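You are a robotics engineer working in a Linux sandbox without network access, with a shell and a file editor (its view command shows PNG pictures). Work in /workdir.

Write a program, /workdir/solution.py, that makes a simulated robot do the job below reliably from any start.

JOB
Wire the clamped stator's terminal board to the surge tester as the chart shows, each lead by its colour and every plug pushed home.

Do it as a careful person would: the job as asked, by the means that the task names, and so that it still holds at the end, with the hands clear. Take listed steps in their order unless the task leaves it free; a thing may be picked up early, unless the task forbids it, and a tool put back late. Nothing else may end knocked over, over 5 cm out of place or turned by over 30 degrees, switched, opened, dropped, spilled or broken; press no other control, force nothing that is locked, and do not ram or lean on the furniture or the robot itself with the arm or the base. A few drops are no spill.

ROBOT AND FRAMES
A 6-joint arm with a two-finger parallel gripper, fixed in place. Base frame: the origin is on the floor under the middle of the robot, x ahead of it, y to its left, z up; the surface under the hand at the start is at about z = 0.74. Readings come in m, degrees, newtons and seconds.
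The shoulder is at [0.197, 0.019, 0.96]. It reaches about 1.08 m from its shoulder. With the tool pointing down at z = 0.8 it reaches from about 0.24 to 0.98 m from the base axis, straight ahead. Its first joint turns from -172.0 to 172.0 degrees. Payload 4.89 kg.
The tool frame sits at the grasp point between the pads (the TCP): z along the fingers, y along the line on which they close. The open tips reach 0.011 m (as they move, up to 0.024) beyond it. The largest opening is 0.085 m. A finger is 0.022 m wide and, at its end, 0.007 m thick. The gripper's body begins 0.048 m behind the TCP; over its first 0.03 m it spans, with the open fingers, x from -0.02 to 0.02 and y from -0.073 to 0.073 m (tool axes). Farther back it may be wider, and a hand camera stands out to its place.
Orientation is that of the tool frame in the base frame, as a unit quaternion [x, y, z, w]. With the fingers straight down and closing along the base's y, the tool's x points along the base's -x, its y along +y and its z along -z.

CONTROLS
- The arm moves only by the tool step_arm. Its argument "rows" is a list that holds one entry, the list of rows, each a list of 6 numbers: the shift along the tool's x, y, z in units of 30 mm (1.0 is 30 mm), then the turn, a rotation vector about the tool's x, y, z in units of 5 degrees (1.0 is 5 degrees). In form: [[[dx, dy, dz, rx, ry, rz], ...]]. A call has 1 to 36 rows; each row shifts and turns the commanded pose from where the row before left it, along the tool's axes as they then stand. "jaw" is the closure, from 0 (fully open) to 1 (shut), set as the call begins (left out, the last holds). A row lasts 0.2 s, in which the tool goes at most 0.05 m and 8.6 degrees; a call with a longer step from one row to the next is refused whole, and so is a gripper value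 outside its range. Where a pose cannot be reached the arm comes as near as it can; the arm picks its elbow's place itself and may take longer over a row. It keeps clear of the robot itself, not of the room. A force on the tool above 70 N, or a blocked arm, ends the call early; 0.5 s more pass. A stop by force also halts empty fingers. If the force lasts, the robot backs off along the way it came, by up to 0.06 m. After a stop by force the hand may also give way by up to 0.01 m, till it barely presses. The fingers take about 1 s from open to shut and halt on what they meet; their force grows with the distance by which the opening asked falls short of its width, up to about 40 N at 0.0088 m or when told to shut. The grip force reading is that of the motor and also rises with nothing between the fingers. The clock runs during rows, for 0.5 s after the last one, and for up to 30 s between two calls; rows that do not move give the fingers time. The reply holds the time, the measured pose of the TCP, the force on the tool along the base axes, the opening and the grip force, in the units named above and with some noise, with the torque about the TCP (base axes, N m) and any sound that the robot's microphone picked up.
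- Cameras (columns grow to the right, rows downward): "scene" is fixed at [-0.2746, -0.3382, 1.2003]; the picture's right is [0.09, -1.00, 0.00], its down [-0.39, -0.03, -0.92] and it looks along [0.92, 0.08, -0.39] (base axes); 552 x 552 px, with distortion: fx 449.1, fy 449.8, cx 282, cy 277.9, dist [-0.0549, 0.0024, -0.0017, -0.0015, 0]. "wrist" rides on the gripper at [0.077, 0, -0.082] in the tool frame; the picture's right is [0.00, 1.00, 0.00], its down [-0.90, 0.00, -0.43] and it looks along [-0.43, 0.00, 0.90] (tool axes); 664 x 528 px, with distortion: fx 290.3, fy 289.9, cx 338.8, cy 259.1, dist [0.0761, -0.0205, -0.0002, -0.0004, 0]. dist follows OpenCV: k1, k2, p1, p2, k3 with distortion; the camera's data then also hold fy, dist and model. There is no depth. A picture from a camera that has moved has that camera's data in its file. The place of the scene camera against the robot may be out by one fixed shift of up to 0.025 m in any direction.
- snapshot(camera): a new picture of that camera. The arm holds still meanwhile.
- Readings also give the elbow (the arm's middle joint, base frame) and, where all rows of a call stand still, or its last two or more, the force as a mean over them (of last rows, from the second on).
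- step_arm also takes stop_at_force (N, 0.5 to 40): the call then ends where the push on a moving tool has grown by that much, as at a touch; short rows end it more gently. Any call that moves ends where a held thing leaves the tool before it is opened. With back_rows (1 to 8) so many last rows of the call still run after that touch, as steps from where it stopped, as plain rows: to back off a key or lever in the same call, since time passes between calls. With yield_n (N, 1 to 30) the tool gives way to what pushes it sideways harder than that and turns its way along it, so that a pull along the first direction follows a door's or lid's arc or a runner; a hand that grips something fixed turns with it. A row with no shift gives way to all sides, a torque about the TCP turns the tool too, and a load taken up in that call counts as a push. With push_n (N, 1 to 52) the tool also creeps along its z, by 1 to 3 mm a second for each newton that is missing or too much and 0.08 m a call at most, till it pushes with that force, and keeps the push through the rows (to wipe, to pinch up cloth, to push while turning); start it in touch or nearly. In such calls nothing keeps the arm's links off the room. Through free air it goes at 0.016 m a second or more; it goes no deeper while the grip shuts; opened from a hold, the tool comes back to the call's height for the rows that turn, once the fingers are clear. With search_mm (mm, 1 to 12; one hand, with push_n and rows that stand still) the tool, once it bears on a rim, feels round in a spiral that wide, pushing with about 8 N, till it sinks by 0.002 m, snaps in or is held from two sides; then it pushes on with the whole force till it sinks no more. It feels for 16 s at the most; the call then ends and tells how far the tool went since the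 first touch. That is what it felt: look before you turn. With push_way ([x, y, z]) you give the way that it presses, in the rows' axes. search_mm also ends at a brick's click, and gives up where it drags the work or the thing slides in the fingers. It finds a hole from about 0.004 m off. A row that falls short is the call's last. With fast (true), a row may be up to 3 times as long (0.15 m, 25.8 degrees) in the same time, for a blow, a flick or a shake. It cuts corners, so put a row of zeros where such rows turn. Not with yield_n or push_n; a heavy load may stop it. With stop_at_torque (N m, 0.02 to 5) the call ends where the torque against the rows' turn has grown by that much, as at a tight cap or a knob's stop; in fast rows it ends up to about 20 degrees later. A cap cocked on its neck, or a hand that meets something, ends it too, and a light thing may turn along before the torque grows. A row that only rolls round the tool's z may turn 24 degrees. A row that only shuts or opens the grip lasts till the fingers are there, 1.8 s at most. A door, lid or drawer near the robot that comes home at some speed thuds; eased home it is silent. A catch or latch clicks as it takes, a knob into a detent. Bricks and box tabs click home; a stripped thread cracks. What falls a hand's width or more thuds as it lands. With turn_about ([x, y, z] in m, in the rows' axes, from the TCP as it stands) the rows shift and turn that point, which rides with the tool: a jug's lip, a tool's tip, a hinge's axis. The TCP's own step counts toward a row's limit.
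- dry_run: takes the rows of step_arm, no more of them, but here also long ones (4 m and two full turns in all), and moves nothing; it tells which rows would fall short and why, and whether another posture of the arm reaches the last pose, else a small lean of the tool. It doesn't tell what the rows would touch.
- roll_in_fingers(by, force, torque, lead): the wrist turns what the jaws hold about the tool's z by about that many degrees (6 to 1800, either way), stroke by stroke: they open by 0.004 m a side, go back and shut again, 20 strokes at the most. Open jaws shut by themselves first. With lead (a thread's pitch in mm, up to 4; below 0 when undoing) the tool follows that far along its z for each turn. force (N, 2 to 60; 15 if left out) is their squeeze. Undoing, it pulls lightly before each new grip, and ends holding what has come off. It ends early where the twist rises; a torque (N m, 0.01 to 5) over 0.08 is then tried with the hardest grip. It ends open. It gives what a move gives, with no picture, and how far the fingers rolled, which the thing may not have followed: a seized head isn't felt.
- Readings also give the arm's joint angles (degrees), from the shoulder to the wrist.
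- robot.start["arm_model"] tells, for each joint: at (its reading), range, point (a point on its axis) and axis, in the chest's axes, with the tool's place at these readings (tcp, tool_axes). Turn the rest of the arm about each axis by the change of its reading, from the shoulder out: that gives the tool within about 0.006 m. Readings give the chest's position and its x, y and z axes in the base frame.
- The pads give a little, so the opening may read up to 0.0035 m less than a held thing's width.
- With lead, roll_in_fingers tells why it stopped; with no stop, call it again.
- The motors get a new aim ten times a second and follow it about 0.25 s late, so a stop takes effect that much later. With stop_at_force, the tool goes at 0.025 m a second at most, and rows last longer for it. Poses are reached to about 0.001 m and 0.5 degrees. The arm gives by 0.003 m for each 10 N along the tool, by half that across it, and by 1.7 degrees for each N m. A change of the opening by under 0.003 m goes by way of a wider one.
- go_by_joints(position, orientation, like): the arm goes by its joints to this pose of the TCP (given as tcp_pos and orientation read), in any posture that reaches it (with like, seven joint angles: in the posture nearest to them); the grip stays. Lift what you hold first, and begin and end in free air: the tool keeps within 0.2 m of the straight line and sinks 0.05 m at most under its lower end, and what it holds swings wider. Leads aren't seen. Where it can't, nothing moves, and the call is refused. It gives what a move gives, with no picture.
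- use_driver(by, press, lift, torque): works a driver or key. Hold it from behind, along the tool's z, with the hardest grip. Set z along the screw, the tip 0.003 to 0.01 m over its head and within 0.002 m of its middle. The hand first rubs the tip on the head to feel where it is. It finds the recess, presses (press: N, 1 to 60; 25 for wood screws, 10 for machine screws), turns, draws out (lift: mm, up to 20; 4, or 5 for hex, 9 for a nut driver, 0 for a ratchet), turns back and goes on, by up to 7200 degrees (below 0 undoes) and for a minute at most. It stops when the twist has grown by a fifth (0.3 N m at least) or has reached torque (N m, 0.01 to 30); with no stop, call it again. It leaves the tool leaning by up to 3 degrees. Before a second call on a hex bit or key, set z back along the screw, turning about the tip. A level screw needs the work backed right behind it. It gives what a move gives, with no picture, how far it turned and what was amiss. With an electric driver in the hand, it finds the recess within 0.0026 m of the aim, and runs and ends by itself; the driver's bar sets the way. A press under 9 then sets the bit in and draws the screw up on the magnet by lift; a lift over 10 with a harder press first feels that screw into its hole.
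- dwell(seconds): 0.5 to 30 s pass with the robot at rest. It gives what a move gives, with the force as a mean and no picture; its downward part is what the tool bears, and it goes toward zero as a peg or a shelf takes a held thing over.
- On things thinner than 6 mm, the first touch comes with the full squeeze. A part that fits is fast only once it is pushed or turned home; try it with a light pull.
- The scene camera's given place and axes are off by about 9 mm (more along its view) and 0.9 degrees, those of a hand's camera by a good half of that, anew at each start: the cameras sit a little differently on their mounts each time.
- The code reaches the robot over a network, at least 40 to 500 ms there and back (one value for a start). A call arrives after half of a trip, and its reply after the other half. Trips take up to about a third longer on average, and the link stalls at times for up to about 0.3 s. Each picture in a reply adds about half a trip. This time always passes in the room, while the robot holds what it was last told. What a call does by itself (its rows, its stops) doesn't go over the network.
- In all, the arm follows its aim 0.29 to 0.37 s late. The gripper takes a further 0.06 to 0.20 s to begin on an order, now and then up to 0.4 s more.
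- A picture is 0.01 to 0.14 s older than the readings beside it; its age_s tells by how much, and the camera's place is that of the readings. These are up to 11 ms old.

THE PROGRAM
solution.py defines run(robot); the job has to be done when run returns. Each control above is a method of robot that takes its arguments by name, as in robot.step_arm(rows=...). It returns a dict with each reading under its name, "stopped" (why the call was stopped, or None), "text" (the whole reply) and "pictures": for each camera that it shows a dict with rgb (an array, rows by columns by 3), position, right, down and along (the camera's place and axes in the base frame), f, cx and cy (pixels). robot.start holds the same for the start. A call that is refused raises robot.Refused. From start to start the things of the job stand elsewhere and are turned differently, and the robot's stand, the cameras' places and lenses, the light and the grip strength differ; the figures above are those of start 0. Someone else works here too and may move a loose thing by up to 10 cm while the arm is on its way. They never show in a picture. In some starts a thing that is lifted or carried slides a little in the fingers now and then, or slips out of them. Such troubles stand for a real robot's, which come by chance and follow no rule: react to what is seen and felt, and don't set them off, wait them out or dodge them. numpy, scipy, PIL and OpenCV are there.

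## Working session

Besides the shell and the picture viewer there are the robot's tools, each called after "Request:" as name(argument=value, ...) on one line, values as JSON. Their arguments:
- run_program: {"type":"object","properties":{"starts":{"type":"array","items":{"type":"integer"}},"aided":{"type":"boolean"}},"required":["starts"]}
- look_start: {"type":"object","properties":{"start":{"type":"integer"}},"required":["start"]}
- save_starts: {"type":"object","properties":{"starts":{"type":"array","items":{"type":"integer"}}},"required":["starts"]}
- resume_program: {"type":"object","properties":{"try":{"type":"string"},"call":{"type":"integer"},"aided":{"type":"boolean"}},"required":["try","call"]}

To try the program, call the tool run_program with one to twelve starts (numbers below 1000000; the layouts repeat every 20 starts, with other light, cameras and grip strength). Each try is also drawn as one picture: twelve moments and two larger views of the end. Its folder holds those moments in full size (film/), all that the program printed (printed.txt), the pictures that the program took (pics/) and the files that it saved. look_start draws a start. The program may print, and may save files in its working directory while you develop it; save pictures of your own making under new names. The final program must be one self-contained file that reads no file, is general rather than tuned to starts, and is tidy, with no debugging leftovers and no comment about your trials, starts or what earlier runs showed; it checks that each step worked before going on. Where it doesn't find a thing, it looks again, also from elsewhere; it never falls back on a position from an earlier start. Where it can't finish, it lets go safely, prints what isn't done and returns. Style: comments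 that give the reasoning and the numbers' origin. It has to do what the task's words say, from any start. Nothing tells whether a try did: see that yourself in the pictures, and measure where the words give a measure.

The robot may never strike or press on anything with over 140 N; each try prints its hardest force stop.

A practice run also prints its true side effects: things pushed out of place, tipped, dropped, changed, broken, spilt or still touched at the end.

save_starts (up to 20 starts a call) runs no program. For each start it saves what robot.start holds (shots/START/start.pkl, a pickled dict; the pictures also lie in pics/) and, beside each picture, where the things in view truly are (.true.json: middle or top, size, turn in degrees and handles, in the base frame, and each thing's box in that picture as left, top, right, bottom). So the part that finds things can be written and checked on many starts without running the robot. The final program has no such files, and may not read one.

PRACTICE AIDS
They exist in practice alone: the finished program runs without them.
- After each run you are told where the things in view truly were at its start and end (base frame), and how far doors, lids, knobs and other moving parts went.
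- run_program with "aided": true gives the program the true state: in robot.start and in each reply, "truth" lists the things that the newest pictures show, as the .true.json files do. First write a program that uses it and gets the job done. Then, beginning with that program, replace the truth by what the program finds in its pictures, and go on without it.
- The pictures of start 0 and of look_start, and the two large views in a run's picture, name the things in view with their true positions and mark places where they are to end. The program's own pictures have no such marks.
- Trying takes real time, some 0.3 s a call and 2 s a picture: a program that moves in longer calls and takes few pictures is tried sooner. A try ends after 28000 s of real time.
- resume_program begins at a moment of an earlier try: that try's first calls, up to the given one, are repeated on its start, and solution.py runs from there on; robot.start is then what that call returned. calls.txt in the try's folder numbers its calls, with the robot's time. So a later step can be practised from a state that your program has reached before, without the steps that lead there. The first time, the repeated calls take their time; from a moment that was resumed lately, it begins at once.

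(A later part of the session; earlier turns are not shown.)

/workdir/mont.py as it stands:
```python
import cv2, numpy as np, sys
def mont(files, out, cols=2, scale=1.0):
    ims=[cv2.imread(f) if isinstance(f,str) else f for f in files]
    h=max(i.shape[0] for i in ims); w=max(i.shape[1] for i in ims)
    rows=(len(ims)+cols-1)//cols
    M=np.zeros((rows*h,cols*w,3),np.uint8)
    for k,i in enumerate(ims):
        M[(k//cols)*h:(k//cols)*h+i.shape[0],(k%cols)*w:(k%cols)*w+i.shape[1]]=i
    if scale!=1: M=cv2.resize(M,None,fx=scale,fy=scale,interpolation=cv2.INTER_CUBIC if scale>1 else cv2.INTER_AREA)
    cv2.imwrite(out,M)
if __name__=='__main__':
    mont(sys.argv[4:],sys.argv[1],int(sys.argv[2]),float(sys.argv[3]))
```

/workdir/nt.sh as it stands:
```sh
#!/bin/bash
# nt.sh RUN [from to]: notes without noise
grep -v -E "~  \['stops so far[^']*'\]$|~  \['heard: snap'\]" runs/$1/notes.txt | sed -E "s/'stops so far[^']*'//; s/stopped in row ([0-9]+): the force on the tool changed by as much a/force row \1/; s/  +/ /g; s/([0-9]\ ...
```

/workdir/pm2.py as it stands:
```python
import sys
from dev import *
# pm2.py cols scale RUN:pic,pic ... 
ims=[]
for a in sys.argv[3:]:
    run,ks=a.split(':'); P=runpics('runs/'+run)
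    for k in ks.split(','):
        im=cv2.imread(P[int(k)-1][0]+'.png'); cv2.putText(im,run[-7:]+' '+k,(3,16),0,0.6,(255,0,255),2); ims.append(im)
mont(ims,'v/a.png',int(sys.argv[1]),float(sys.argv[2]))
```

```bash
cd /workdir; cat dev.py devwrap.py; head -c 1500 t28.py; ls -la held.pkl; grep -l "held" t*.py
```

```text
import json,glob,os,sys
for f in sorted(glob.glob('/workdir/src/[a-y]_*.py')): exec(compile(open(f).read(),f,'exec'))
np.set_printoptions(precision=4,suppress=True,linewidth=200)
def loadpic(stem):
    d=json.load(open(stem+'.json')); d['rgb']=cv2.imread(stem+'.png')[:,:,::-1].copy(); return d
def save(name,rgb,scale=1):
    if scale!=1: rgb=cv2.resize(rgb,None,fx=scale,fy=scale,interpolation=cv2.INTER_CUBIC)
    cv2.imwrite(name,rgb[:,:,::-1] if rgb.ndim==3 else rgb)
from mont import mont
import re
def runpics(run):
    """list of (stem, truth, last reading) for each snapshot of a run"""
    stems=[f[:-4] for f in sorted(glob.glob(run+'/pics/*.png')) if '/000_' not in f]
    out=[];last=None;rd=None
    for l in open(run+'/log.jsonl'):
        r=json.loads(l)
        if r.get('truth') is not None: last=r['truth']
        if 'tcp_pos' in r: rd=r
        if r['name']=='snapshot' and len(out)<len(stems): out.append((stems[len(out)],last,rd))
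    return out
def notes(run):
    return open(run+('/notes.txt' if os.path.exists(run+'/notes.txt') else '/printed.txt')).read()
def note(*a): pass
def runsurvey(run):
    t=notes(run)
    l=[l for l in t.split('\n') if ' survey ' in l][0]
    g=re.findall(r'\[([^\[\]]*)\]',l)
    f=lambda s:np.array(s.replace(',',' ').split(),float)
    return f(g[1]),Bench([f(g[2]),f(g[3])])
def getview(item,M):
    stem,T,rd=item
    v=View(loadpic(stem),M)
    v.tool=(np.array(rd['tcp_pos']),Rot.from_quat(rd['orientation']).as_matrix())
    v.hand=hand_in_picture(v,v.tool,rd['width']); return v
def trueplugs(T):
    return [(t['name'].split()[0],np.array(t['centre']),t['yaw'],t['tilt']) for t in (T or []) if t['name'].endswith('plug')]
def drawplug(im,v,p,col=(255,0,255),k=1):
    for q in v.project(outline(p.face,p.way,v.pos)[0]):
        cv2.circle(im,tuple(((q+0.5)*k-0.5).round().astype(int)),1,col,-1)

# ---- development wrapper
import json as _json, pickle as _pickle
np.set_printoptions(precision=4, suppress=True, linewidth=220)
_SKIP=('time_s','tcp_pos','orientation','wrist_force','wrist_torque','width','gripper_force','joint angles','elbow','chest position','chest axes',"joints allow a turn about the tool's z of",'truth','mean force')
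_LIMIT=3200
class _Late(BaseException): pass
class _Spy:
    def __init__(s,robot):
        s._r=robot; s.start=robot.start; s.Refused=robot.Refused; s.n=0; s.pics=0; s.last=robot.start; s.truth=robot.start.get('truth')
        s.f=open('log.jsonl','w'); s.notes=open('notes.txt','w'); s.told=[]
    def __getattr__(s,name):
        fn=getattr(s._r,name)
        def call(**kw):
            if s.last['time_s']-s.start['time_s']>_LIMIT: raise _Late()
            r=fn(**kw); s.n+=1
            rec={k:v for k,v in r.items() if k not in('pictures','text')}
            rec['call']=s.n; rec['name']=name; rec['kw']={k:v for k,v in kw.items() if k!='rows'}
            if 'rows' in kw: rec['nrows']=len(kw['rows'][0])
            if r.get('truth') is not None: s.truth=r['truth']
            if name=='snapshot':
                s.pics+=1; rec['pic']=s.pics; rec['position']=list(r['pictures'][kw['camera']]['position'])
            elif 'tcp_pos' in r:
                s.last=r
                extra=[l for l in r['text'].split('\n') if l.split(':')[0] not in _SKIP]
                rec['extra']=extra
                extra=[e[:70] for e in extra if not e.startswith('stop') and e not in s.told]
                s.told+=[e for e in extra if e.startswith('hardest')]
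                if extra or r['stopped']: note('  ~',(r['stopped'] or '')[:60],extra)
            s.f.write(_json.dumps(rec,default=lambda o:np.asarray(o).tolist())+'\n'); s.f.flush()
            return r
        return call
_SPY=None
def note(*a):
    print(f'[{_SPY.n} p{_SPY.pics} t{_SPY.last["time_s"]}]',*[round(float(x),4) if isinstance(x,(float,np.floating)) else x for x in a],file=_SPY.notes,flush=True)
_run=run
def run(robot):
    global _SPY
    _SPY=_Spy(robot)
    try: _run(_SPY)
    except _Late: print('DEV TIME LIMIT')
    note('end')
from dev import *
import sys
rows=[]
for run in sorted(glob.glob('runs/01[235]_*')):
    try: M,b=runsurvey(run)
    except Exception: continue
    R=[json.loads(l) for l in open(run+'/log.jsonl')]
    N=notes(run).split('\n')
    homes={}
    for l in N:
        m=re.match(r'\[(\d+) .*?\] home \[(.*?)\] \[(.*?)\] (\d+)',l)
        if m: homes[int(m[1])]=(np.array(m[2].split(),float),np.array(m[3].split(),float),int(m[4]))
    for c,(off,F,sn) in homes.items():
        if sn and c+1 not in homes and c+3<len(R):
            a,u,o=R[c-1],R[c],R[c+1]
            if 'tcp_pos' not in o: continue
            T=[t for t in (R[c+1].get('truth') or []) if t['name'].endswith('plug') and np.linalg.norm(np.array(t['centre'])-o['tcp_pos'])<0.04]
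            z=min([(np.linalg.norm(np.array(t['centre'][:2])-np.array(o['tcp_pos'][:2])),t['centre'][2]) for t in T],default=(0,np.nan))[1]
            rows.append((run[5:],c,off[2],F[2],(u['tcp_pos'][2]-a['tcp_pos'][2])*1000,u['wrist_force'][2],(o['tcp_pos'][2]-a['tcp_pos'][2])*1000,(z-0.793)*1000))
print(len(rows))
for r in sorted(rows,key=lambda r:-(r[4]+0.1*r[5]))[:28]: print('%-12s %4d off %.1f F %.1f | rise %.1f F %.1f | open %.1f | true %.1f'%r)
A=np.array([r[2:] for r in rows]); print(np.nanpercentile(A,[1,10,50,90,99],axis=0))
print([ (r[0],r[1],round(r[-1],1)) for r in rows if r[-1]>1.2])
-rw-r--r-- 1 agent agent 696120 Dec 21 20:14 held.pkl
t10.py
t12.py
t13.py
t14.py
t17.py
t20.py
t25.py
t31.py
t7.py
t8.py
t9.py
```

```bash
cd /workdir; cat t20.py; cat t31.py | head -40; grep -h " held " runs/01[56]_*/notes.txt | wc -l; grep " held " runs/01[56]_*/notes.txt | sed -E "s/  +/ /g; s/([0-9]\.[0-9]{2})[0-9]+/\1/g" | awk '{t=$(NF-2); s=$(NF-1); if (t<-7||t>4||s>2||s<-2) print $1,$2,t,s,$NF}' 
```

```text
from dev import *
import dev,pickle,sys
# in-hand estimator on all holds of the 012 runs: true tip error against truth centre
H=[]
for run in ('012_start0','012_start1','012_start12','012_start2','012_start4','012_start17'):
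    run='runs/'+run; M,b=runsurvey(run); P=runpics(run); col=None
    for l in notes(run).split('\n'):
        w=l.split()
        if len(w)>5 and w[3]=='==': col=w[4]
        if len(w)>5 and w[3]=='held':
            k=int(w[1][1:]); g=re.findall(r'\[([^\[\]]*)\]',l); f=lambda s:np.array(s.split(),float)
            held=f(g[1]),unit(f(g[2])); S=[(lambda v:(v,v.tool))(getview(P[i],M)) for i in (k-2,k-1)]
            pl,R=S[1][1]; T=[((p-pl)@R,t) for c,p,y,t in trueplugs(P[k-1][1]) if c==col and np.linalg.norm(p-pl)<0.05]
            H.append((run[-7:],k,col,held,S,T[0] if T else None,R))
for ac in (0,):
    dev.ACROSS=ac; E=[]
    for run,k,col,held,S,T,R in H:
        face,way=plug_between_fingers(S,held); ab=np.cross([0,1,0],way)
        turn=np.degrees(np.arctan2(way[0],way[2])-np.arctan2(held[1][0],held[1][2])); sh=(face-way*HOLD-held[0]+held[1]*HOLD)*1000
        tilt=np.degrees(np.arccos(-(R@way)[2]))
        if T:
            e=(face-way*0.0125-T[0])*1000; E.append((e@way,e@ab,e[1],tilt-T[1]))
        if abs(turn)>3.5 or abs(sh@ab)>1.1 or abs(sh@way)>2.2: print('  ',run,k,col,'turn %.1f along %.1f across %.1f'%(turn,sh@way,sh@ab),np.round(E[-1],1) if T else '',T[1] if T else '')
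    E=np.array(E); print(ac,len(E),E.mean(0).round(2),E.std(0).round(2))
from dev import *
import sys,pickle
from multiprocessing import Pool
def one(run):
    if ' survey ' not in notes(run): return []
    M,b=runsurvey(run); P=runpics(run); out=[]
    L={json.loads(l)['call']:json.loads(l) for l in open(run+'/log.jsonl')}
    col=None;cur=None
    for l in notes(run).split('\n'):
        w=l.split()
        if len(w)<5: continue
        n=int(w[0][1:]); k=int(w[1][1:])
        if w[3]=='==': col=w[4]; cur=None
        if w[3]=='plan':
            f=np.array(re.findall(r'\[([^\[\]]*)\]',l)[1].split(),float); face=b.at(*f); v=getview(P[k-1],M)
            T=TopView(v,b,RADIUS,face,0.08); ps=[p for p in T.plugs(col)[0] if np.linalg.norm(p.face-face)<0.005]
            if ps:
                C=TopView(v,b,0.002,face,0.1); cur=dict(run=run[5:],k=k,col=col,s=C.flanks(ps[0]),plug=(ps[0].face,ps[0].way),drag=0,near=0); out.append(cur)
        if w[3]=='near' and cur:
            v=getview(P[k-1],M); cur['near']=TopView(v,b,0.002,cur['plug'][0],0.1).flanks(Plug(col,*cur['plug'])); cur['k2']=k
        if w[3]=='grip': g=n
        if w[3]=='held' and cur and not cur['drag']:
            def leads(T): return {t['name'].split()[0]:np.array(t['centre']) for t in T or [] if t['name'].endswith('lead')}
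            A,C=leads(L[g].get('truth')),leads(L[n-1].get('truth'))
            cur['drag']=max([np.linalg.norm(A[k]-C[k]) for k in A if k in C and k!=col],default=0)+1e-6
    return out
R=sum(Pool(4).map(one,sorted(glob.glob('runs/01[235]_*'))),[]); pickle.dump(R,open('fl.pkl','wb'))
print(len(R),np.percentile([r['s'] for r in R],[50,80,90,95]))
for r in sorted(R,key=lambda r:-max(r['s'],r['near']))[:36]: print(r['run'],r['k'],r['col'],'%.2f %.2f'%(r['s'],r['near']),int(r['drag']*1000))
print([(r['run'],r['k'],round(r['s'],2),int(r['drag']*1000)) for r in R if r['drag']>0.06])
326
runs/015_start0/notes.txt:[74 p19 the commande []
runs/015_start0/notes.txt:[148 p36 -4.58 11.5 1.1
runs/015_start0/notes.txt:[261 p63 0.0 -2.4 0.1
runs/015_start0/notes.txt:[438 p100 -0.57 -2.5 -0.1
runs/015_start1/notes.txt:[173 p40 19.48 -7.4 -0.5
runs/015_start1/notes.txt:[285 p59 the commande []
runs/015_start11/notes.txt:[65 p19 -0.57 4.4 1.7
runs/015_start11/notes.txt:[240 p52 -1.14 5.6 -0.7
runs/015_start12/notes.txt:[176 p42 -0.57 2.1 0.2
runs/015_start14/notes.txt:[144 p31 2.86 -3.9 0.1
runs/015_start14/notes.txt:[232 p49 18.90 -0.4 0.4
runs/015_start14/notes.txt:[257 p55 -0.57 -4.2 -0.4
runs/015_start14/notes.txt:[280 p60 -8.02 0.6 -0.4
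runs/015_start14/notes.txt:[511 p94 -10.31 -0.3 0.4
runs/015_start14/notes.txt:[806 p200 the command []
runs/015_start14/notes.txt:[807 p200 the measured one
runs/015_start15/notes.txt:[34 p13 -0.57 -4.2 0.6
runs/015_start15/notes.txt:[54 p17 -2.86 3.8 0.9
runs/015_start15/notes.txt:[204 p56 -2.29 -2.1 0.3
runs/015_start17/notes.txt:[217 p54 -0.57 4.6 -0.8
runs/015_start18/notes.txt:[249 p56 -0.57 -6.0 -0.1
runs/015_start18/notes.txt:[270 p58 0.57 -4.2 0.3
runs/015_start3/notes.txt:[56 p18 -2.86 4.7 0.3
runs/015_start8/notes.txt:[47 p15 -0.57 -2.1 0.7
runs/015_start8/notes.txt:[88 p24 -1.14 3.5 1.1
runs/015_start8/notes.txt:[108 p27 the commande []
runs/016_start20/notes.txt:[214 p45 -10.31 9.0 2.0
runs/016_start20/notes.txt:[236 p47 10.31 -1.4 1.7
runs/016_start21/notes.txt:[251 p52 -5.15 -2.1 -0.0
runs/016_start21/notes.txt:[441 p107 22.34 3.9 -0.6
runs/016_start21/notes.txt:[644 p139 0.0 -5.3 0.4
runs/016_start26/notes.txt:[71 p18 -0.57 -2.1 -0.3
runs/016_start26/notes.txt:[124 p29 4.01 3.5 -0.1
runs/016_start26/notes.txt:[226 p47 -2.86 -2.5 0.4
runs/016_start29/notes.txt:[179 p39 9.16 2.1 0.7
runs/016_start29/notes.txt:[365 p66 4.01 0.0 0.0
runs/016_start31/notes.txt:[48 p15 -8.02 0.0 -0.3
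runs/016_start31/notes.txt:[382 p69 1.71 -2.1 -0.1
runs/016_start33/notes.txt:[157 p35 4.58 -0.3 0.7
runs/016_start33/notes.txt:[277 p57 0.0 2.5 0.4
runs/016_start33/notes.txt:[351 p72 2.29 -13.3 0.6
runs/016_start33/notes.txt:[377 p78 30.93 -6.7 1.0
runs/016_start34/notes.txt:[215 p45 0.0 2.1 -0.4
runs/016_start34/notes.txt:[259 p54 32.08 13.3 1.6
runs/016_start34/notes.txt:[276 p57 the commande []
runs/016_start34/notes.txt:[296 p64 5.15 -1.7 -0.6
runs/016_start34/notes.txt:[366 p70 5.72 -1.4 -0.8
runs/016_start34/notes.txt:[418 p77 13.75 -2.4 -0.4
runs/016_start34/notes.txt:[443 p83 26.92 0.7 0.4
runs/016_start34/notes.txt:[484 p94 22.34 2.8 -0.5
runs/016_start34/notes.txt:[523 p103 20.62 0.7 0.9
runs/016_start34/notes.txt:[542 p108 20.05 0.0 0.5
runs/016_start34/notes.txt:[575 p116 17.76 0.4 0.4
runs/016_start34/notes.txt:[598 p122 21.19 1.8 0.0
runs/016_start34/notes.txt:[771 p173 4.01 -0.7 -0.4
runs/016_start35/notes.txt:[146 p32 5.15 4.6 1.5
runs/016_start35/notes.txt:[245 p50 -1.14 -4.6 -0.4
runs/016_start36/notes.txt:[57 p17 -13.17 15.2 1.5
runs/016_start37/notes.txt:[201 p43 0.57 5.1 1.6
runs/016_start37/notes.txt:[314 p69 23.49 10.5 2.2
runs/016_start38/notes.txt:[132 p29 the commande []
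runs/016_start38/notes.txt:[321 p67 the commande []
```

```bash
cd /workdir; grep -E "==|trouble|move|draw|haul|lean|plan|held|hooked|above 70|70 N" runs/016_start34/notes.txt | cut -c1-200 | sed -E "s/  +/ /g; s/([0-9]\.[0-9]{3})[0-9]+/\1/g" | awk 'NR>20' | head -130
```

```text
[171 p36 t539.3] == white 2 move_plug 2 1
[171 p36 t539.3] move [-0.078 0.205 0.007] [0.03 0.36 0.007] -19.721 -0.016 1 0 0.261
[187 p39 t596.0] == white 2 connect 2 2
[187 p39 t596.0] == white 2 draw_cable 2 2
[187 p39 t596.0] draw 29 [-0.091 0.104 0.002 ] [-0.084 -0.084 0. ] [-0.107 0.097 0.002 ] -1 0 0.523
[205 p42 t657.9] == white 2 connect 2 3
[205 p42 t657.9] plan -1 35.0 70.0 [-0.101 0.131 0.007]
[215 p45 t696.7] held [0.007 0. 0.037] [0.576 0. 0.817 ] 0.0 2.1 -0.4
[228 p47 t737.4] == white 10 connect 1 0
[228 p47 t737.4] == white 10 move_plug 1 0
[228 p47 t737.4] move [-0.105 0.044 0.007] [-0.12 0. 0.007] 97.711 -0.016 -1 0 0.0
[234 p48 t764.5] trouble the fingers closed to 6.0 mm, not on what they were meant for alone
[241 p50 t790.1] == white 10 connect 1 1
[241 p50 t790.1] == white 10 move_plug 1 1
[241 p50 t790.1] move [-0.167 0.019 0.007] [-0.12 0.21 0.007] 89.223 -0.016 1 0 0.261
[253 p51 t838.8] lean 30.0 -30.0 [-0.755 0.331 0.474]
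[259 p54 t865.5] held [0.004 0. 0.037] [ 0.495 -0. 0.868] 32.085 13.3 1.6
[260 p54 t887.5] trouble the plug has slid in the fingers
[266 p56 t902.0] == white 10 draw_cable 1 2
[266 p56 t902.0] == white 10 move_plug 1 2
[266 p56 t902.0] move [-0.124 0.184 0.007] [-0.09 0.24 0.007] 43.982 -0.016 1 0 0.261
[276 p57 t934.9] ~ stopped in row 8: the held thing left the tool; the commande []
[286 p61 t961.7] == white 10 draw_cable 1 3
[286 p61 t961.7] == white 10 connect 1 3
[286 p61 t961.7] plan 1 35.0 -30.0 [-0.095 0.180 0.007]
[296 p64 t1007.1] held [ 0.006 -0. 0.036] [ 0.569 -0. 0.821] 5.156 -1.7 -0.6
[320 p66 t1069.4] held [ 0.007 -0.000 0.034 ] [0.641 0. 0.767] 0.0 0.0 -0.6
[343 p68 t1141.2] held [ 0.007 -0.000 0.034 ] [0.641 0. 0.767] 0.0 -0.3 -0.5
[366 p70 t1217.0] held [ 0.007 -0.000 0.034 ] [0.641 0. 0.767] 5.729 -1.4 -0.8
[385 p70 t1305.0] trouble the plug did not go into its socket
[393 p72 t1330.4] == white 10 connect 1 4
[393 p72 t1330.4] == white 10 draw_cable 1 4
[393 p72 t1330.4] == white white haul 1 4
[393 p72 t1330.4] haul white 1 [-0.074 0.27 0.022] -0.0
[409 p74 t1431.9] == white 2 draw_cable 1 5
[409 p74 t1431.9] == white 2 connect 1 5
[409 p74 t1431.9] plan 1 40.0 10.0 [-0.028 0.19 0.007]
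[418 p77 t1472.2] held [ 0.007 -0. 0.036] [ 0.641 -0. 0.766] 13.751 -2.4 -0.4
[419 p77 t1491.5] trouble the plug has slid in the fingers
[428 p79 t1511.5] == white 2 draw_cable 1 6
[428 p79 t1511.5] == white 2 move_plug 1 6
[428 p79 t1511.5] move [-0.029 0.207 0.007] [0. 0.24 0.007] 48.596 -0.016 1 0 0.261
[437 p80 t1538.1] lean 35.0 70.0 [-0.547 0.497 0.224]
[443 p83 t1565.0] held [ 0.006 -0. 0.037] [ 0.574 -0. 0.818] 26.929 0.7 0.4
[444 p83 t1587.5] trouble the plug has slid in the fingers
[453 p85 t1607.2] == white 2 connect 1 7
[453 p85 t1607.2] plan 1 35.0 70.0 [0.007 0.224 0.008]
[458 p86 t1620.0] trouble there is no way from here to the socket
[466 p88 t1637.1] == white 2 draw_cable 1 8
[466 p88 t1637.1] == white 2 connect 1 8
[466 p88 t1637.1] plan 1 30.0 10.0 [0.004 0.212 0.008]
[470 p89 t1648.1] trouble the fingers did not get down beside the plug
[475 p91 t1661.3] == white 2 draw_cable 1 9
[475 p91 t1661.3] == white white haul 1 9
[475 p91 t1661.3] == white 2 connect 1 9
[475 p91 t1661.3] plan 1 30.0 10.0 [0.001 0.185 0.008]
[484 p94 t1699.0] held [0.004 0. 0.038] [ 0.498 -0. 0.866] 22.345 2.8 -0.5
[485 p94 t1719.0] trouble the plug has slid in the fingers
[494 p96 t1738.7] == white 2 draw_cable 1 10
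[494 p96 t1738.7] == white white haul 1 10
[494 p96 t1738.7] == white 2 connect 1 10
[494 p96 t1738.7] plan 1 40.0 70.0 [0.008 0.183 0.008]
[500 p97 t1756.5] trouble there is no way from here to the socket
[507 p99 t1778.0] == white 2 draw_cable 1 11
[507 p99 t1778.0] == white white haul 1 11
[507 p99 t1778.0] == white 2 move_plug 1 11
[507 p99 t1778.0] move [0.000 0.197 0.007] [0.06 0.24 0.007] 11.033 -0.016 1 0 0.261
[517 p100 t1808.3] lean 35.0 70.0 [-0.246 -0.548 -0.375]
[523 p103 t1837.1] held [ 0.006 -0. 0.036] [ 0.573 -0. 0.819] 20.626 0.7 0.9
[524 p103 t1861.4] trouble the plug has slid in the fingers
[533 p105 t1880.9] == white 2 connect 1 12
[533 p105 t1880.9] plan 1 35.0 70.0 [0.070 0.227 0.008]
[542 p108 t1923.2] held [0.006 0. 0.037] [0.570 0. 0.821] 20.053 0.0 0.5
[543 p108 t1947.5] trouble the plug has slid in the fingers
[552 p110 t1967.1] == white 2 draw_cable 1 13
[552 p110 t1967.1] == white white haul 1 13
[552 p110 t1967.1] == white 2 move_plug 1 13
[552 p110 t1967.1] move [0.056 0.237 0.007] [0.03 0.27 0.007] 58.409 0.016 1 0 0.261
[566 p113 t2002.3] == white 2 connect 1 14
[566 p113 t2002.3] plan 1 35.0 70.0 [0.035 0.239 0.008]
[575 p116 t2040.0] held [ 0.005 -0. 0.036] [ 0.570 -0. 0.821] 17.761 0.4 0.4
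[576 p116 t2061.9] trouble the plug has slid in the fingers
[583 p118 t2078.2] == white white haul 1 15
[583 p118 t2078.2] == white 2 draw_cable 1 15
[583 p118 t2078.2] == white 2 move_plug 1 15
[583 p118 t2078.2] move [0.022 0.245 0.007] [0. 0.3 0.007] 12.858 -0.016 1 0 0.261
[592 p119 t2101.6] lean 35.0 70.0 [-0.114 0.910 0.624]
[598 p122 t2129.3] held [0.006 0. 0.037] [ 0.575 -0. 0.817] 21.199 1.8 0.0
[599 p122 t2153.8] trouble the plug has slid in the fingers
[608 p124 t2189.7] == yellow 7 connect 2 0
[608 p124 t2189.7] == yellow 7 move_plug 2 0
[608 p124 t2189.7] == yellow 7 connect 2 0
[608 p124 t2189.7] plan -1 45.0 -10.0 [ 0.043 -0.242 0.007]
[620 p127 t2244.8] held [0.010 0. 0.035] [ 0.706 -0. 0.707] -0.573 0.0 -0.1
[634 p129 t2290.2] == yellow 4 move_plug 1 0
[634 p129 t2290.2] == yellow 4 draw_cable 1 0
[634 p129 t2290.2] == yellow 4 connect 1 0
[634 p129 t2290.2] == yellow yellow haul 1 0
[634 p129 t2290.2] trouble the yellow plug lies where the hand cannot get at it
[639 p131 t2314.4] == yellow 4 move_plug 1 1
[639 p131 t2314.4] == yellow 4 draw_cable 1 1
[639 p131 t2314.4] == yellow 4 connect 1 1
[639 p131 t2314.4] == yellow yellow haul 1 1
[639 p131 t2314.4] trouble the yellow plug lies where the hand cannot get at it
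[644 p133 t2339.0] == yellow 4 move_plug 1 2
[644 p133 t2339.0] == yellow 4 draw_cable 1 2
[644 p133 t2339.0] == yellow 4 connect 1 2
[644 p133 t2339.0] == yellow yellow haul 1 2
[644 p133 t2339.0] trouble the yellow plug lies where the hand cannot get at it
[649 p135 t2363.2] == yellow 4 move_plug 1 3
[649 p135 t2363.2] == yellow 4 draw_cable 1 3
[649 p135 t2363.2] == yellow 4 connect 1 3
[649 p135 t2363.2] == yellow yellow haul 1 3
[649 p135 t2363.2] trouble the yellow plug lies where the hand cannot get at it
[654 p137 t2387.1] == yellow 4 move_plug 1 4
[654 p137 t2387.1] == yellow 4 draw_cable 1 4
[654 p137 t2387.1] == yellow 4 connect 1 4
[654 p137 t2387.1] == yellow yellow haul 1 4
[654 p137 t2387.1] trouble the yellow plug lies where the hand cannot get at it
[659 p139 t2411.1] == yellow 4 move_plug 1 5
[659 p139 t2411.1] == yellow 4 draw_cable 1 5
[659 p139 t2411.1] == yellow 4 connect 1 5
[659 p139 t2411.1] == yellow yellow haul 1 5
[659 p139 t2411.1] trouble the yellow plug lies where the hand cannot get at it
[664 p141 t2434.1] == yellow 4 move_plug 1 6
[664 p141 t2434.1] == yellow 4 draw_cable 1 6
[664 p141 t2434.1] == yellow 4 connect 1 6
[664 p141 t2434.1] == yellow yellow haul 1 6
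[664 p141 t2434.1] trouble the yellow plug lies where the hand cannot get at it
[669 p143 t2457.7] == yellow 4 move_plug 1 7
```

```bash
cd /workdir; ./nt.sh 016_start34 130 260 | head -70; python3 pm2.py 4 0.7 016_start34:5,6,7,8,30,31,32,33,34,35,36,38,40,42,46,47 
```

```text
[130 p31 t416.5] ~ force row 6 []
[130 p31 t416.5] in [-0.647 -0.762 0. ] [-0.870 -1.417 15.625] [-0.3 -0.7 0.9]
[131 p31 t418.6] ~ force row 7 []
[131 p31 t418.6] in [ 0.381 -0.323 0. ] [ 0.229 0.082 15.525] [ 1.4 -0.5 1.3]
[132 p31 t420.8] ~ force row 7 []
[132 p31 t420.8] in [1.999 1.582 0. ] [ 0.429 0.982 15.225] [ 1.1 -0.3 1.4]
[133 p31 t422.9] ~ force row 7 []
[133 p31 t422.9] in [-1.790 0.208 0. ] [-0.070 1.082 14.925] [0.8 0.5 2.6]
[134 p31 t425.0] ~ force row 7 []
[134 p31 t425.0] in [1.999 1.582 0. ] [ 1.829 0.682 15.125] [ 1. -0.8 1.7]
[135 p31 t427.0] ~ force row 7 []
[135 p31 t427.0] in [-1.733 -0.496 0. ] [-1.970 1.082 15.425] [ 0.2 -0.2 1.1]
[136 p31 t429.2] ~ force row 8 []
[136 p31 t429.2] in [ 0.819 -1.352 -0. ] [ 1.629 -2.717 14.925] [0.8 0.9 1.7]
[137 p31 t431.4] ~ force row 8 []
[137 p31 t431.4] in [-2.056 -0.877 0. ] [-3.770 -0.017 15.325] [0.2 0.7 0.4]
[138 p31 t433.7] ~ force row 8 []
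[138 p31 t433.7] in [1.560 2.610 0. ] [ 2.629 1.782 14.725] [0. 1.1 0.5]
[139 p31 t436.1] ~ force row 8 []
[139 p31 t436.1] in [-1.675 -1.200 0. ] [-1.570 -0.417 15.225] [ 0. -0.1 1.3]
[140 p31 t438.1] ~ force row 7 []
[140 p31 t438.1] in [ 0.819 -1.352 -0. ] [ 1.029 -1.517 15.125] [ 0.7 -0.1 1. ]
[141 p31 t440.2] ~ force row 7 []
[141 p31 t440.2] in [-2.265 -2.667 0. ] [-2.670 -2.317 15.225] [-0.1 -0.1 1.5]
[142 p31 t443.0] ~ stopped in row 11: the force on the tool changed by as much []
[142 p31 t443.0] in [1.179 2.934 0. ] [1.529 2.682 7.425] [ 0.6 0.7 -3.9]
[143 p31 t446.0] home [-0.2 -0.4 2.525] [-2.2 -2.77 19.23] 0
[144 p31 t447.8] home [-0.3 -0.3 -1.274] [-2.06 -3.39 16.38] 1
[145 p31 t449.2] flat -0.2 [-1.19 -2.18 -5.86]
[151 p32 t466.2] seen whi 1.00 1.7, whi 1.00 3.8, []
[153 p33 t475.9] == white 2 move_plug 2 0
[153 p33 t475.9] move [-0.109 0.173 0.007] [0. 0.33 0.007] -27.557 0.016 1 0 0.261
[158 p34 t498.6] near 0.878 [-0.827 1.308 -0.100] -0.014
[162 p34 t506.6] grip 0.004 [-0.25 0.01 0.1 ]
[169 p35 t532.5] seen whi 0.97 3.4, []
[171 p36 t539.3] == white 2 connect 2 1
[171 p36 t539.3] == white 2 move_plug 2 1
[171 p36 t539.3] move [-0.078 0.205 0.007] [0.03 0.36 0.007] -19.721 -0.016 1 0 0.261
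[175 p37 t556.0] near 0.939 [ 0.397 0.955 -0.224] 0.004
[178 p37 t562.7] grip 0.014 [-0.04 0.03 0.13]
[185 p38 t588.3] seen whi 1.00 15.1, whi 0.82 7.9, []
[187 p39 t596.0] == white 2 connect 2 2
[187 p39 t596.0] == white 2 draw_cable 2 2
[187 p39 t596.0] draw 29 [-0.091 0.104 0.002 ] [-0.084 -0.084 0. ] [-0.107 0.097 0.002 ] -1 0 0.523
[192 p40 t622.2] cable 0.302 0.001
[194 p40 t627.1] ~ force row 7 []
[196 p40 t629.4] grip 0.003 [-0.4 -0.24 0.24]
[203 p41 t649.4] seen whi 0.94 2.7, whi 0.94 6.0, ['bla', 'bla']
[205 p42 t657.9] == white 2 connect 2 3
[205 p42 t657.9] plan -1 35.0 70.0 [-0.101 0.131 0.007]
[208 p43 t671.9] near 1.0 [ 0.054 0.722 -0.025] 0.002
[211 p43 t678.4] grip 0.014 [-0.22 0.32 0.49]
[215 p45 t696.7] held [0.007 0. 0.037] [0.576 0. 0.817 ] 0.0 2.1 -0.4
[218 p45 t706.4] in [0. 0. 0.] [-0.040 0.525 6.655 ] [-2.65 -0.39 2.81]
[219 p45 t709.2] home [ 0.5 0.1 -0.445] [-1.77 -1.44 13.65] 1
[220 p45 t710.6] flat 0.1 [-1.4 -4.58 -1.05]
[226 p46 t727.5] seen whi 1.00 -2.1, ['bla', 'bla', 'bla']
[228 p47 t737.4] == white 10 connect 1 0
[228 p47 t737.4] == white 10 move_plug 1 0
[228 p47 t737.4] move [-0.105 0.044 0.007] [-0.12 0. 0.007] 97.711 -0.016 -1 0 0.0
[231 p48 t757.6] near 0.848 [-0.720 1.088 0.340] 0.021
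[233 p48 t762.8] ~ force row 7 []
[234 p48 t764.5] ~ stopped in row 1: the force on the tool passed its limit at []
[234 p48 t764.5] grip 0.006 [ 3.2 -1.59 10.19]
[234 p48 t764.5] trouble the fingers closed to 6.0 mm, not on what they were meant for alone
[239 p49 t780.4] seen whi 1.00 -1.9, ['bla', 'bla']
[241 p50 t790.1] == white 10 connect 1 1
[241 p50 t790.1] == white 10 move_plug 1 1
[241 p50 t790.1] move [-0.167 0.019 0.007] [-0.12 0.21 0.007] 89.223 -0.016 1 0 0.261
[246 p51 t815.8] near 0.848 [-0.308 1.216 -0.081] -0.005
```

View /workdir/v/a.png

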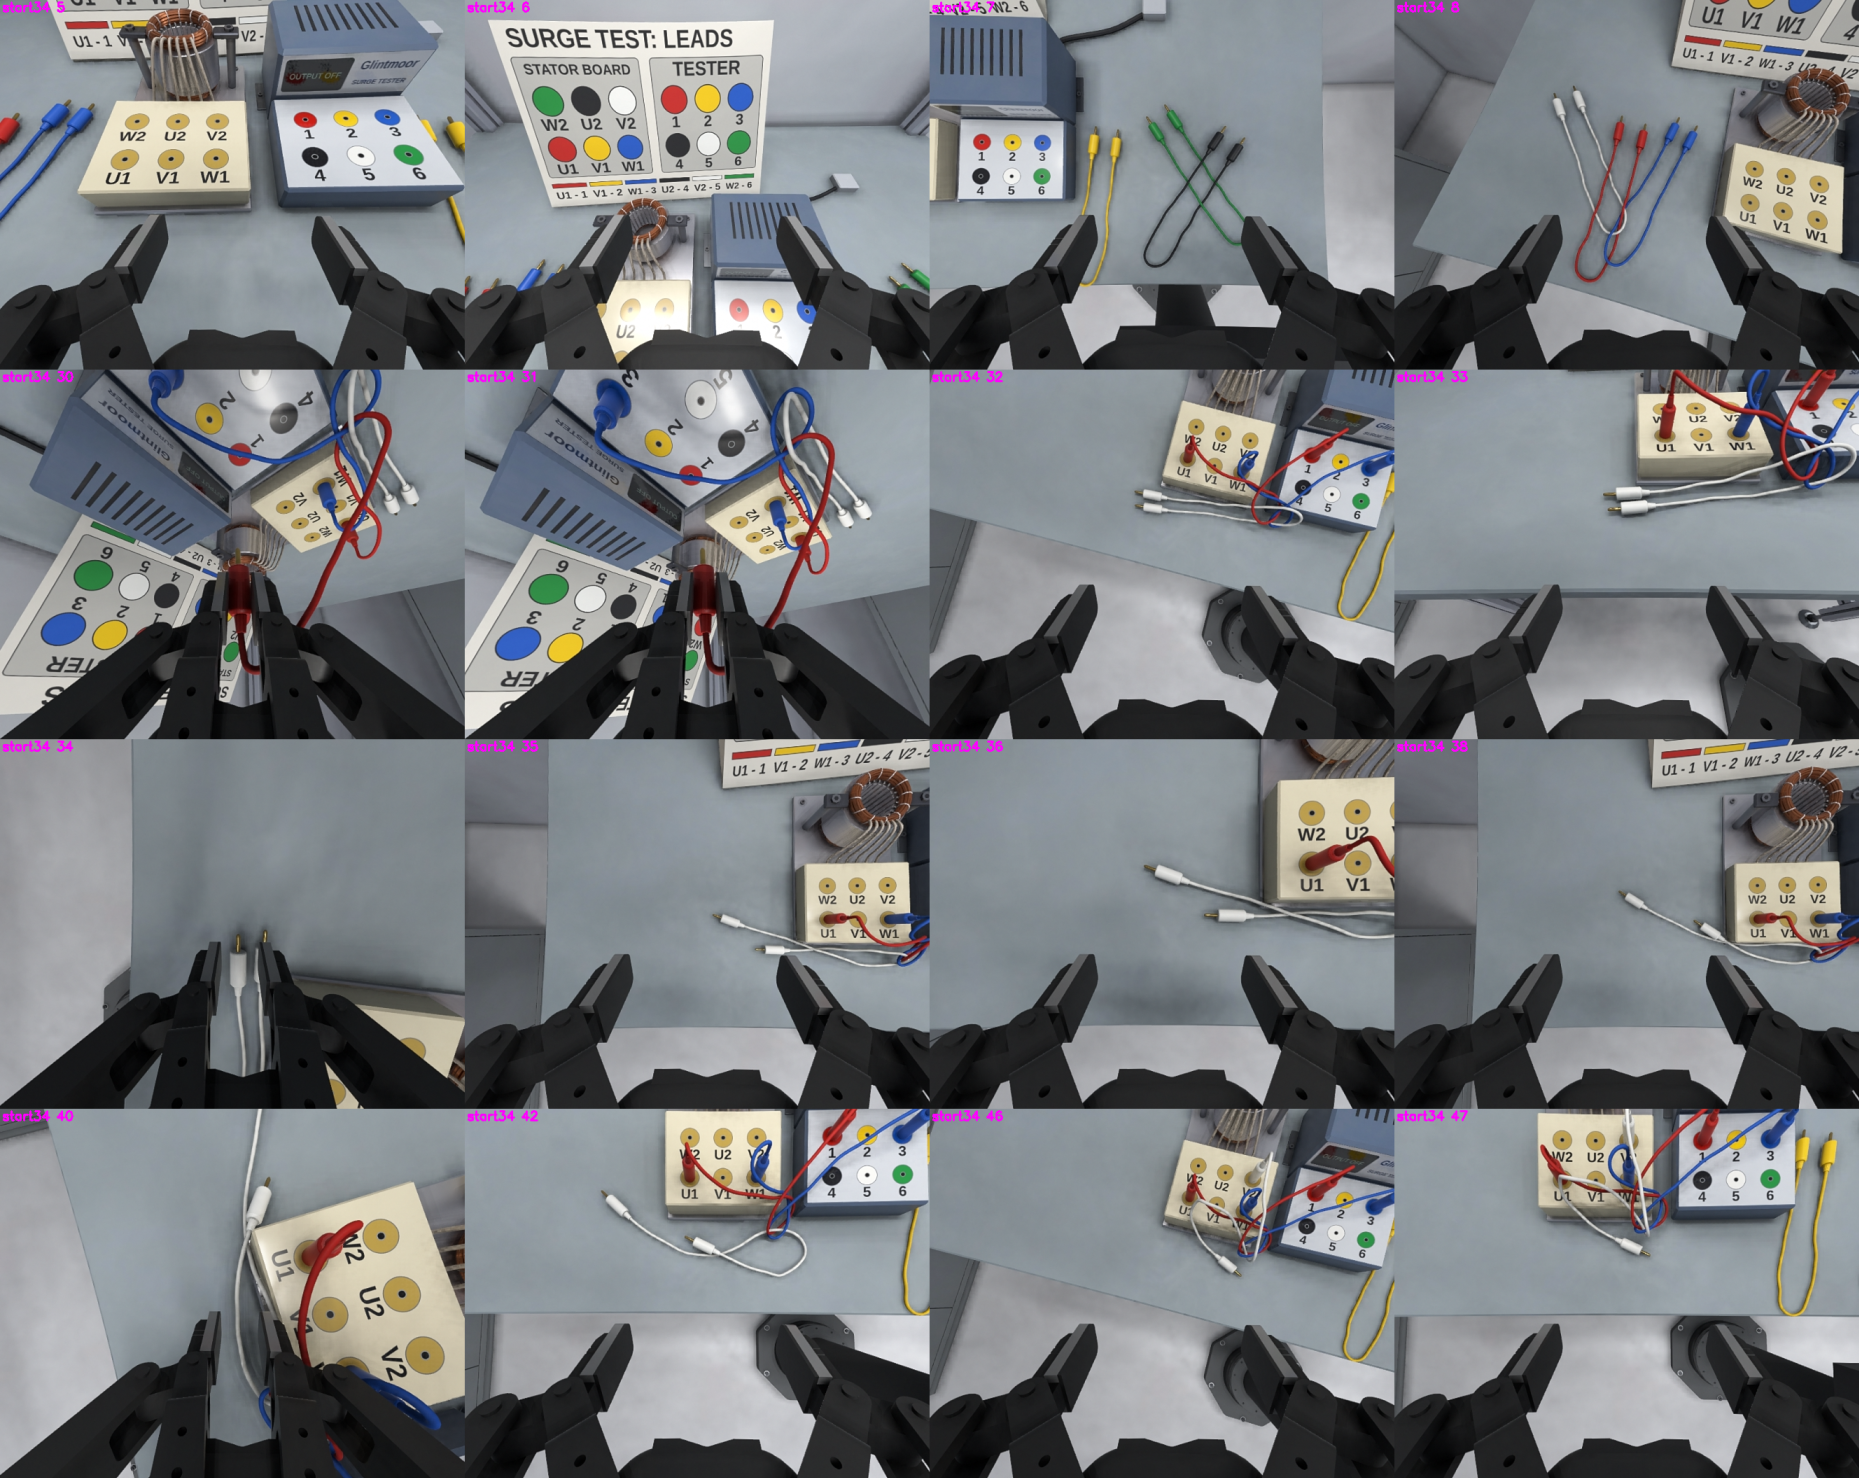

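```bash
cd /workdir; python3 pm2.py 4 0.7 016_start33:90,91,92,93,94,95,97,98,100,103,106,109 016_start34:124,128,129,131 
```

```text
(no output)
```

View /workdir/v/a.png

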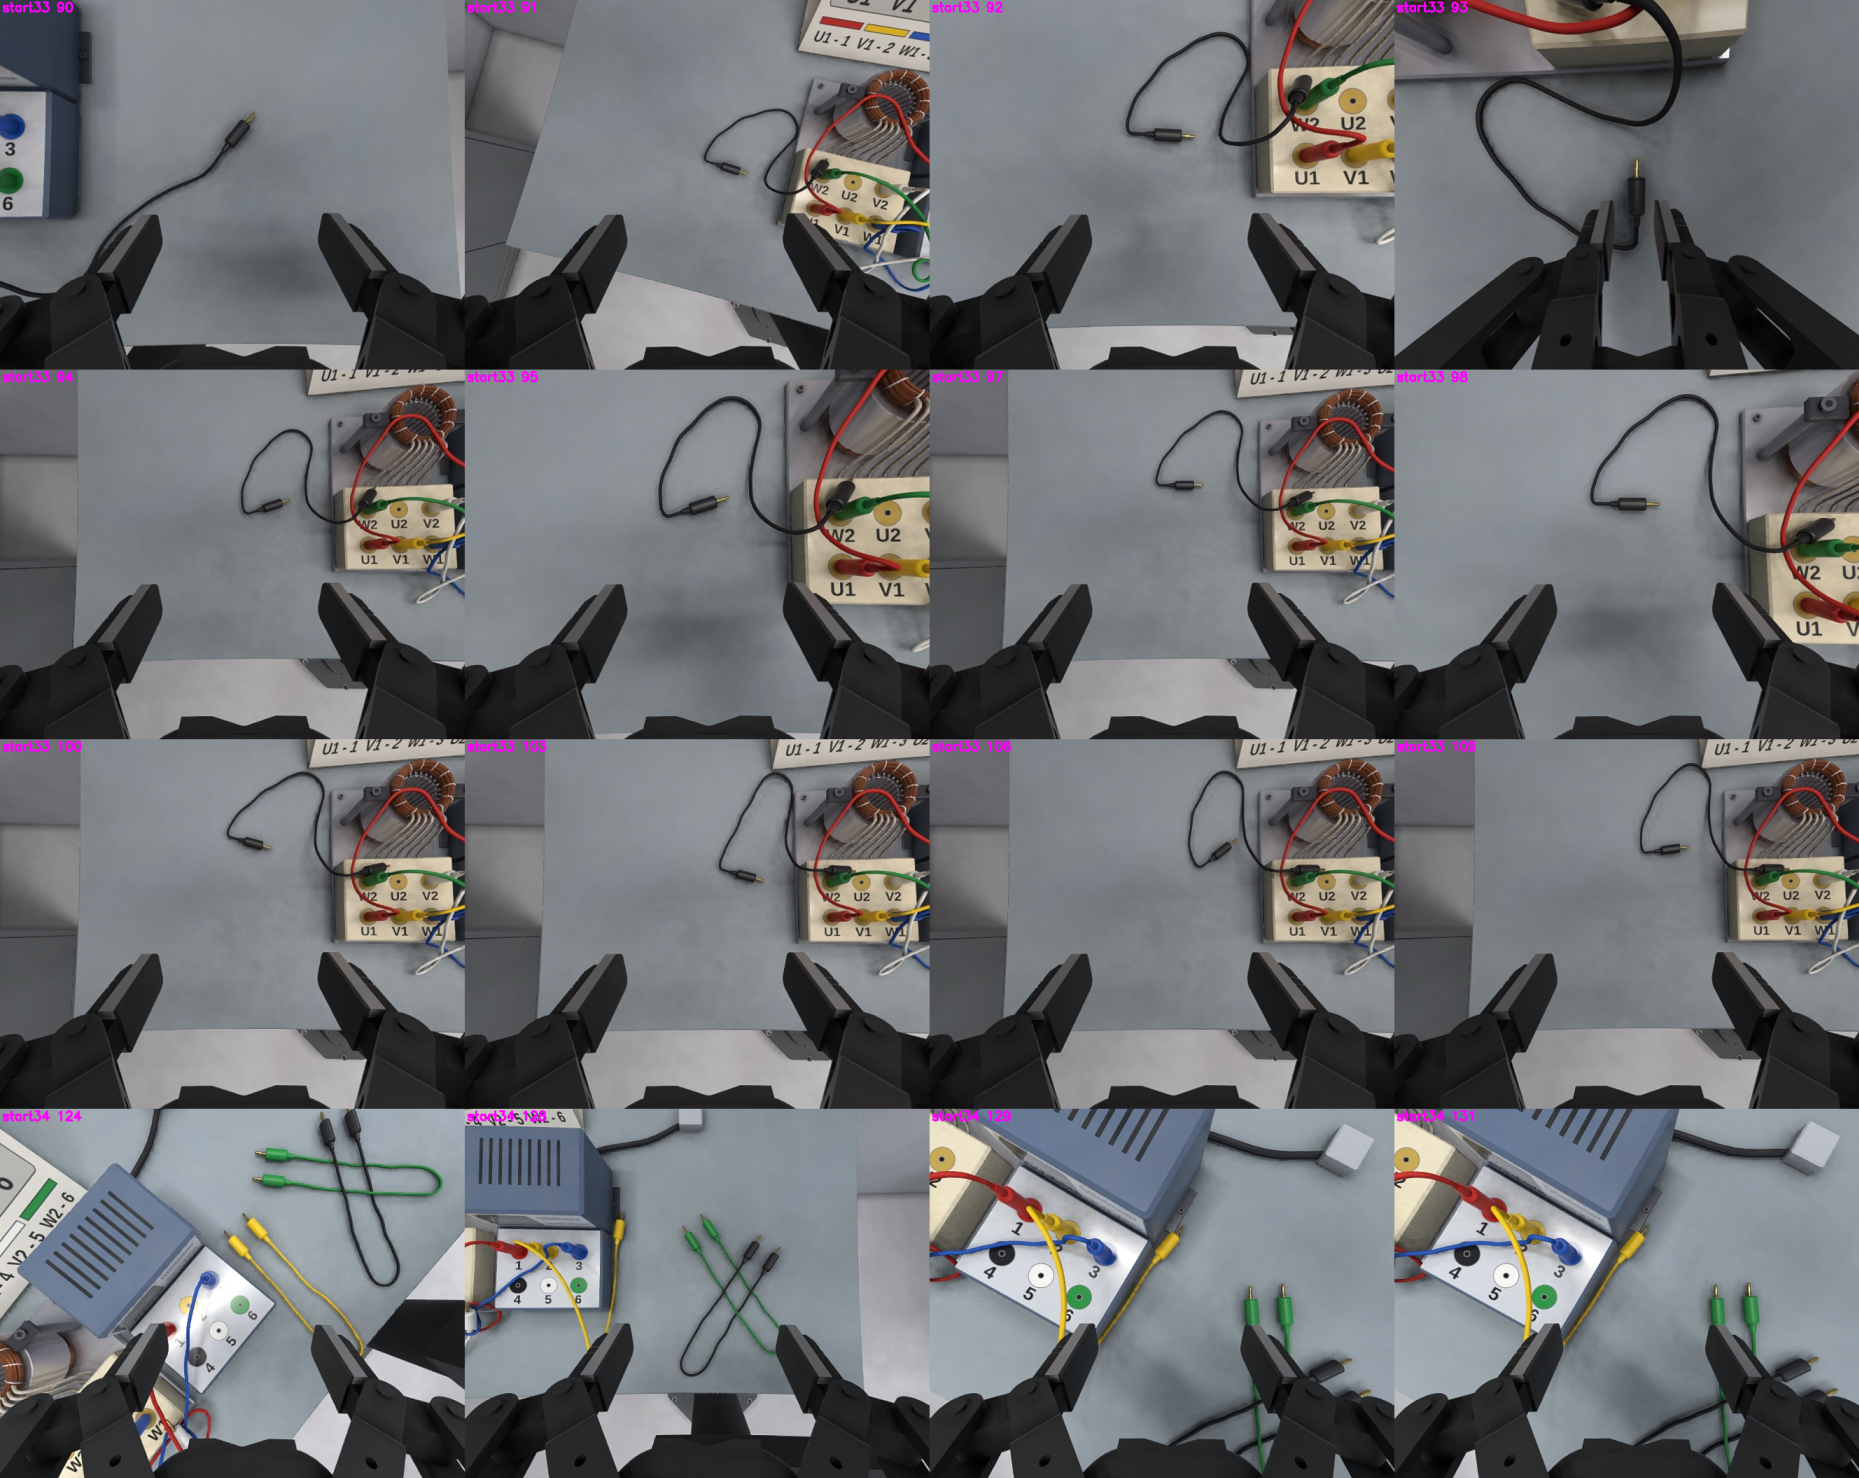

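```bash
cd /workdir; python3 pm2.py 4 0.7 016_start34:50,53,55,63,71,73,74,76,78,82,87,93,102,107,115,121; ./nt.sh 016_start34 409 446 
```

```text
[409 p74 t1431.9] == white 2 draw_cable 1 5
[409 p74 t1431.9] == white 2 connect 1 5
[409 p74 t1431.9] plan 1 40.0 10.0 [-0.028 0.19 0.007]
[411 p75 t1443.4] near 0.878 [-0.467 0.426 0.382] -0.014
[414 p75 t1450.0] grip 0.015 [-0.1 0.07 0.26]
[418 p77 t1472.2] held [ 0.007 -0. 0.036] [ 0.641 -0. 0.766] 13.751 -2.4 -0.4
[419 p77 t1491.5] trouble the plug has slid in the fingers
[426 p78 t1505.5] seen whi 1.00 5.0, []
[428 p79 t1511.5] == white 2 draw_cable 1 6
[428 p79 t1511.5] == white 2 move_plug 1 6
[428 p79 t1511.5] move [-0.029 0.207 0.007] [0. 0.24 0.007] 48.596 -0.016 1 0 0.261
[430 p80 t1520.4] near 0.909 [-0.408 1.074 0.094] -0.025
[433 p80 t1527.1] grip 0.014 [-0.1 0.25 -0.04]
[437 p80 t1538.1] lean 35.0 70.0 [-0.547 0.497 0.224]
[439 p81 t1539.8] grip 0.015 [0.25 0.36 2.74]
[443 p83 t1565.0] held [ 0.006 -0. 0.037] [ 0.574 -0. 0.818] 26.929 0.7 0.4
[444 p83 t1587.5] trouble the plug has slid in the fingers
```

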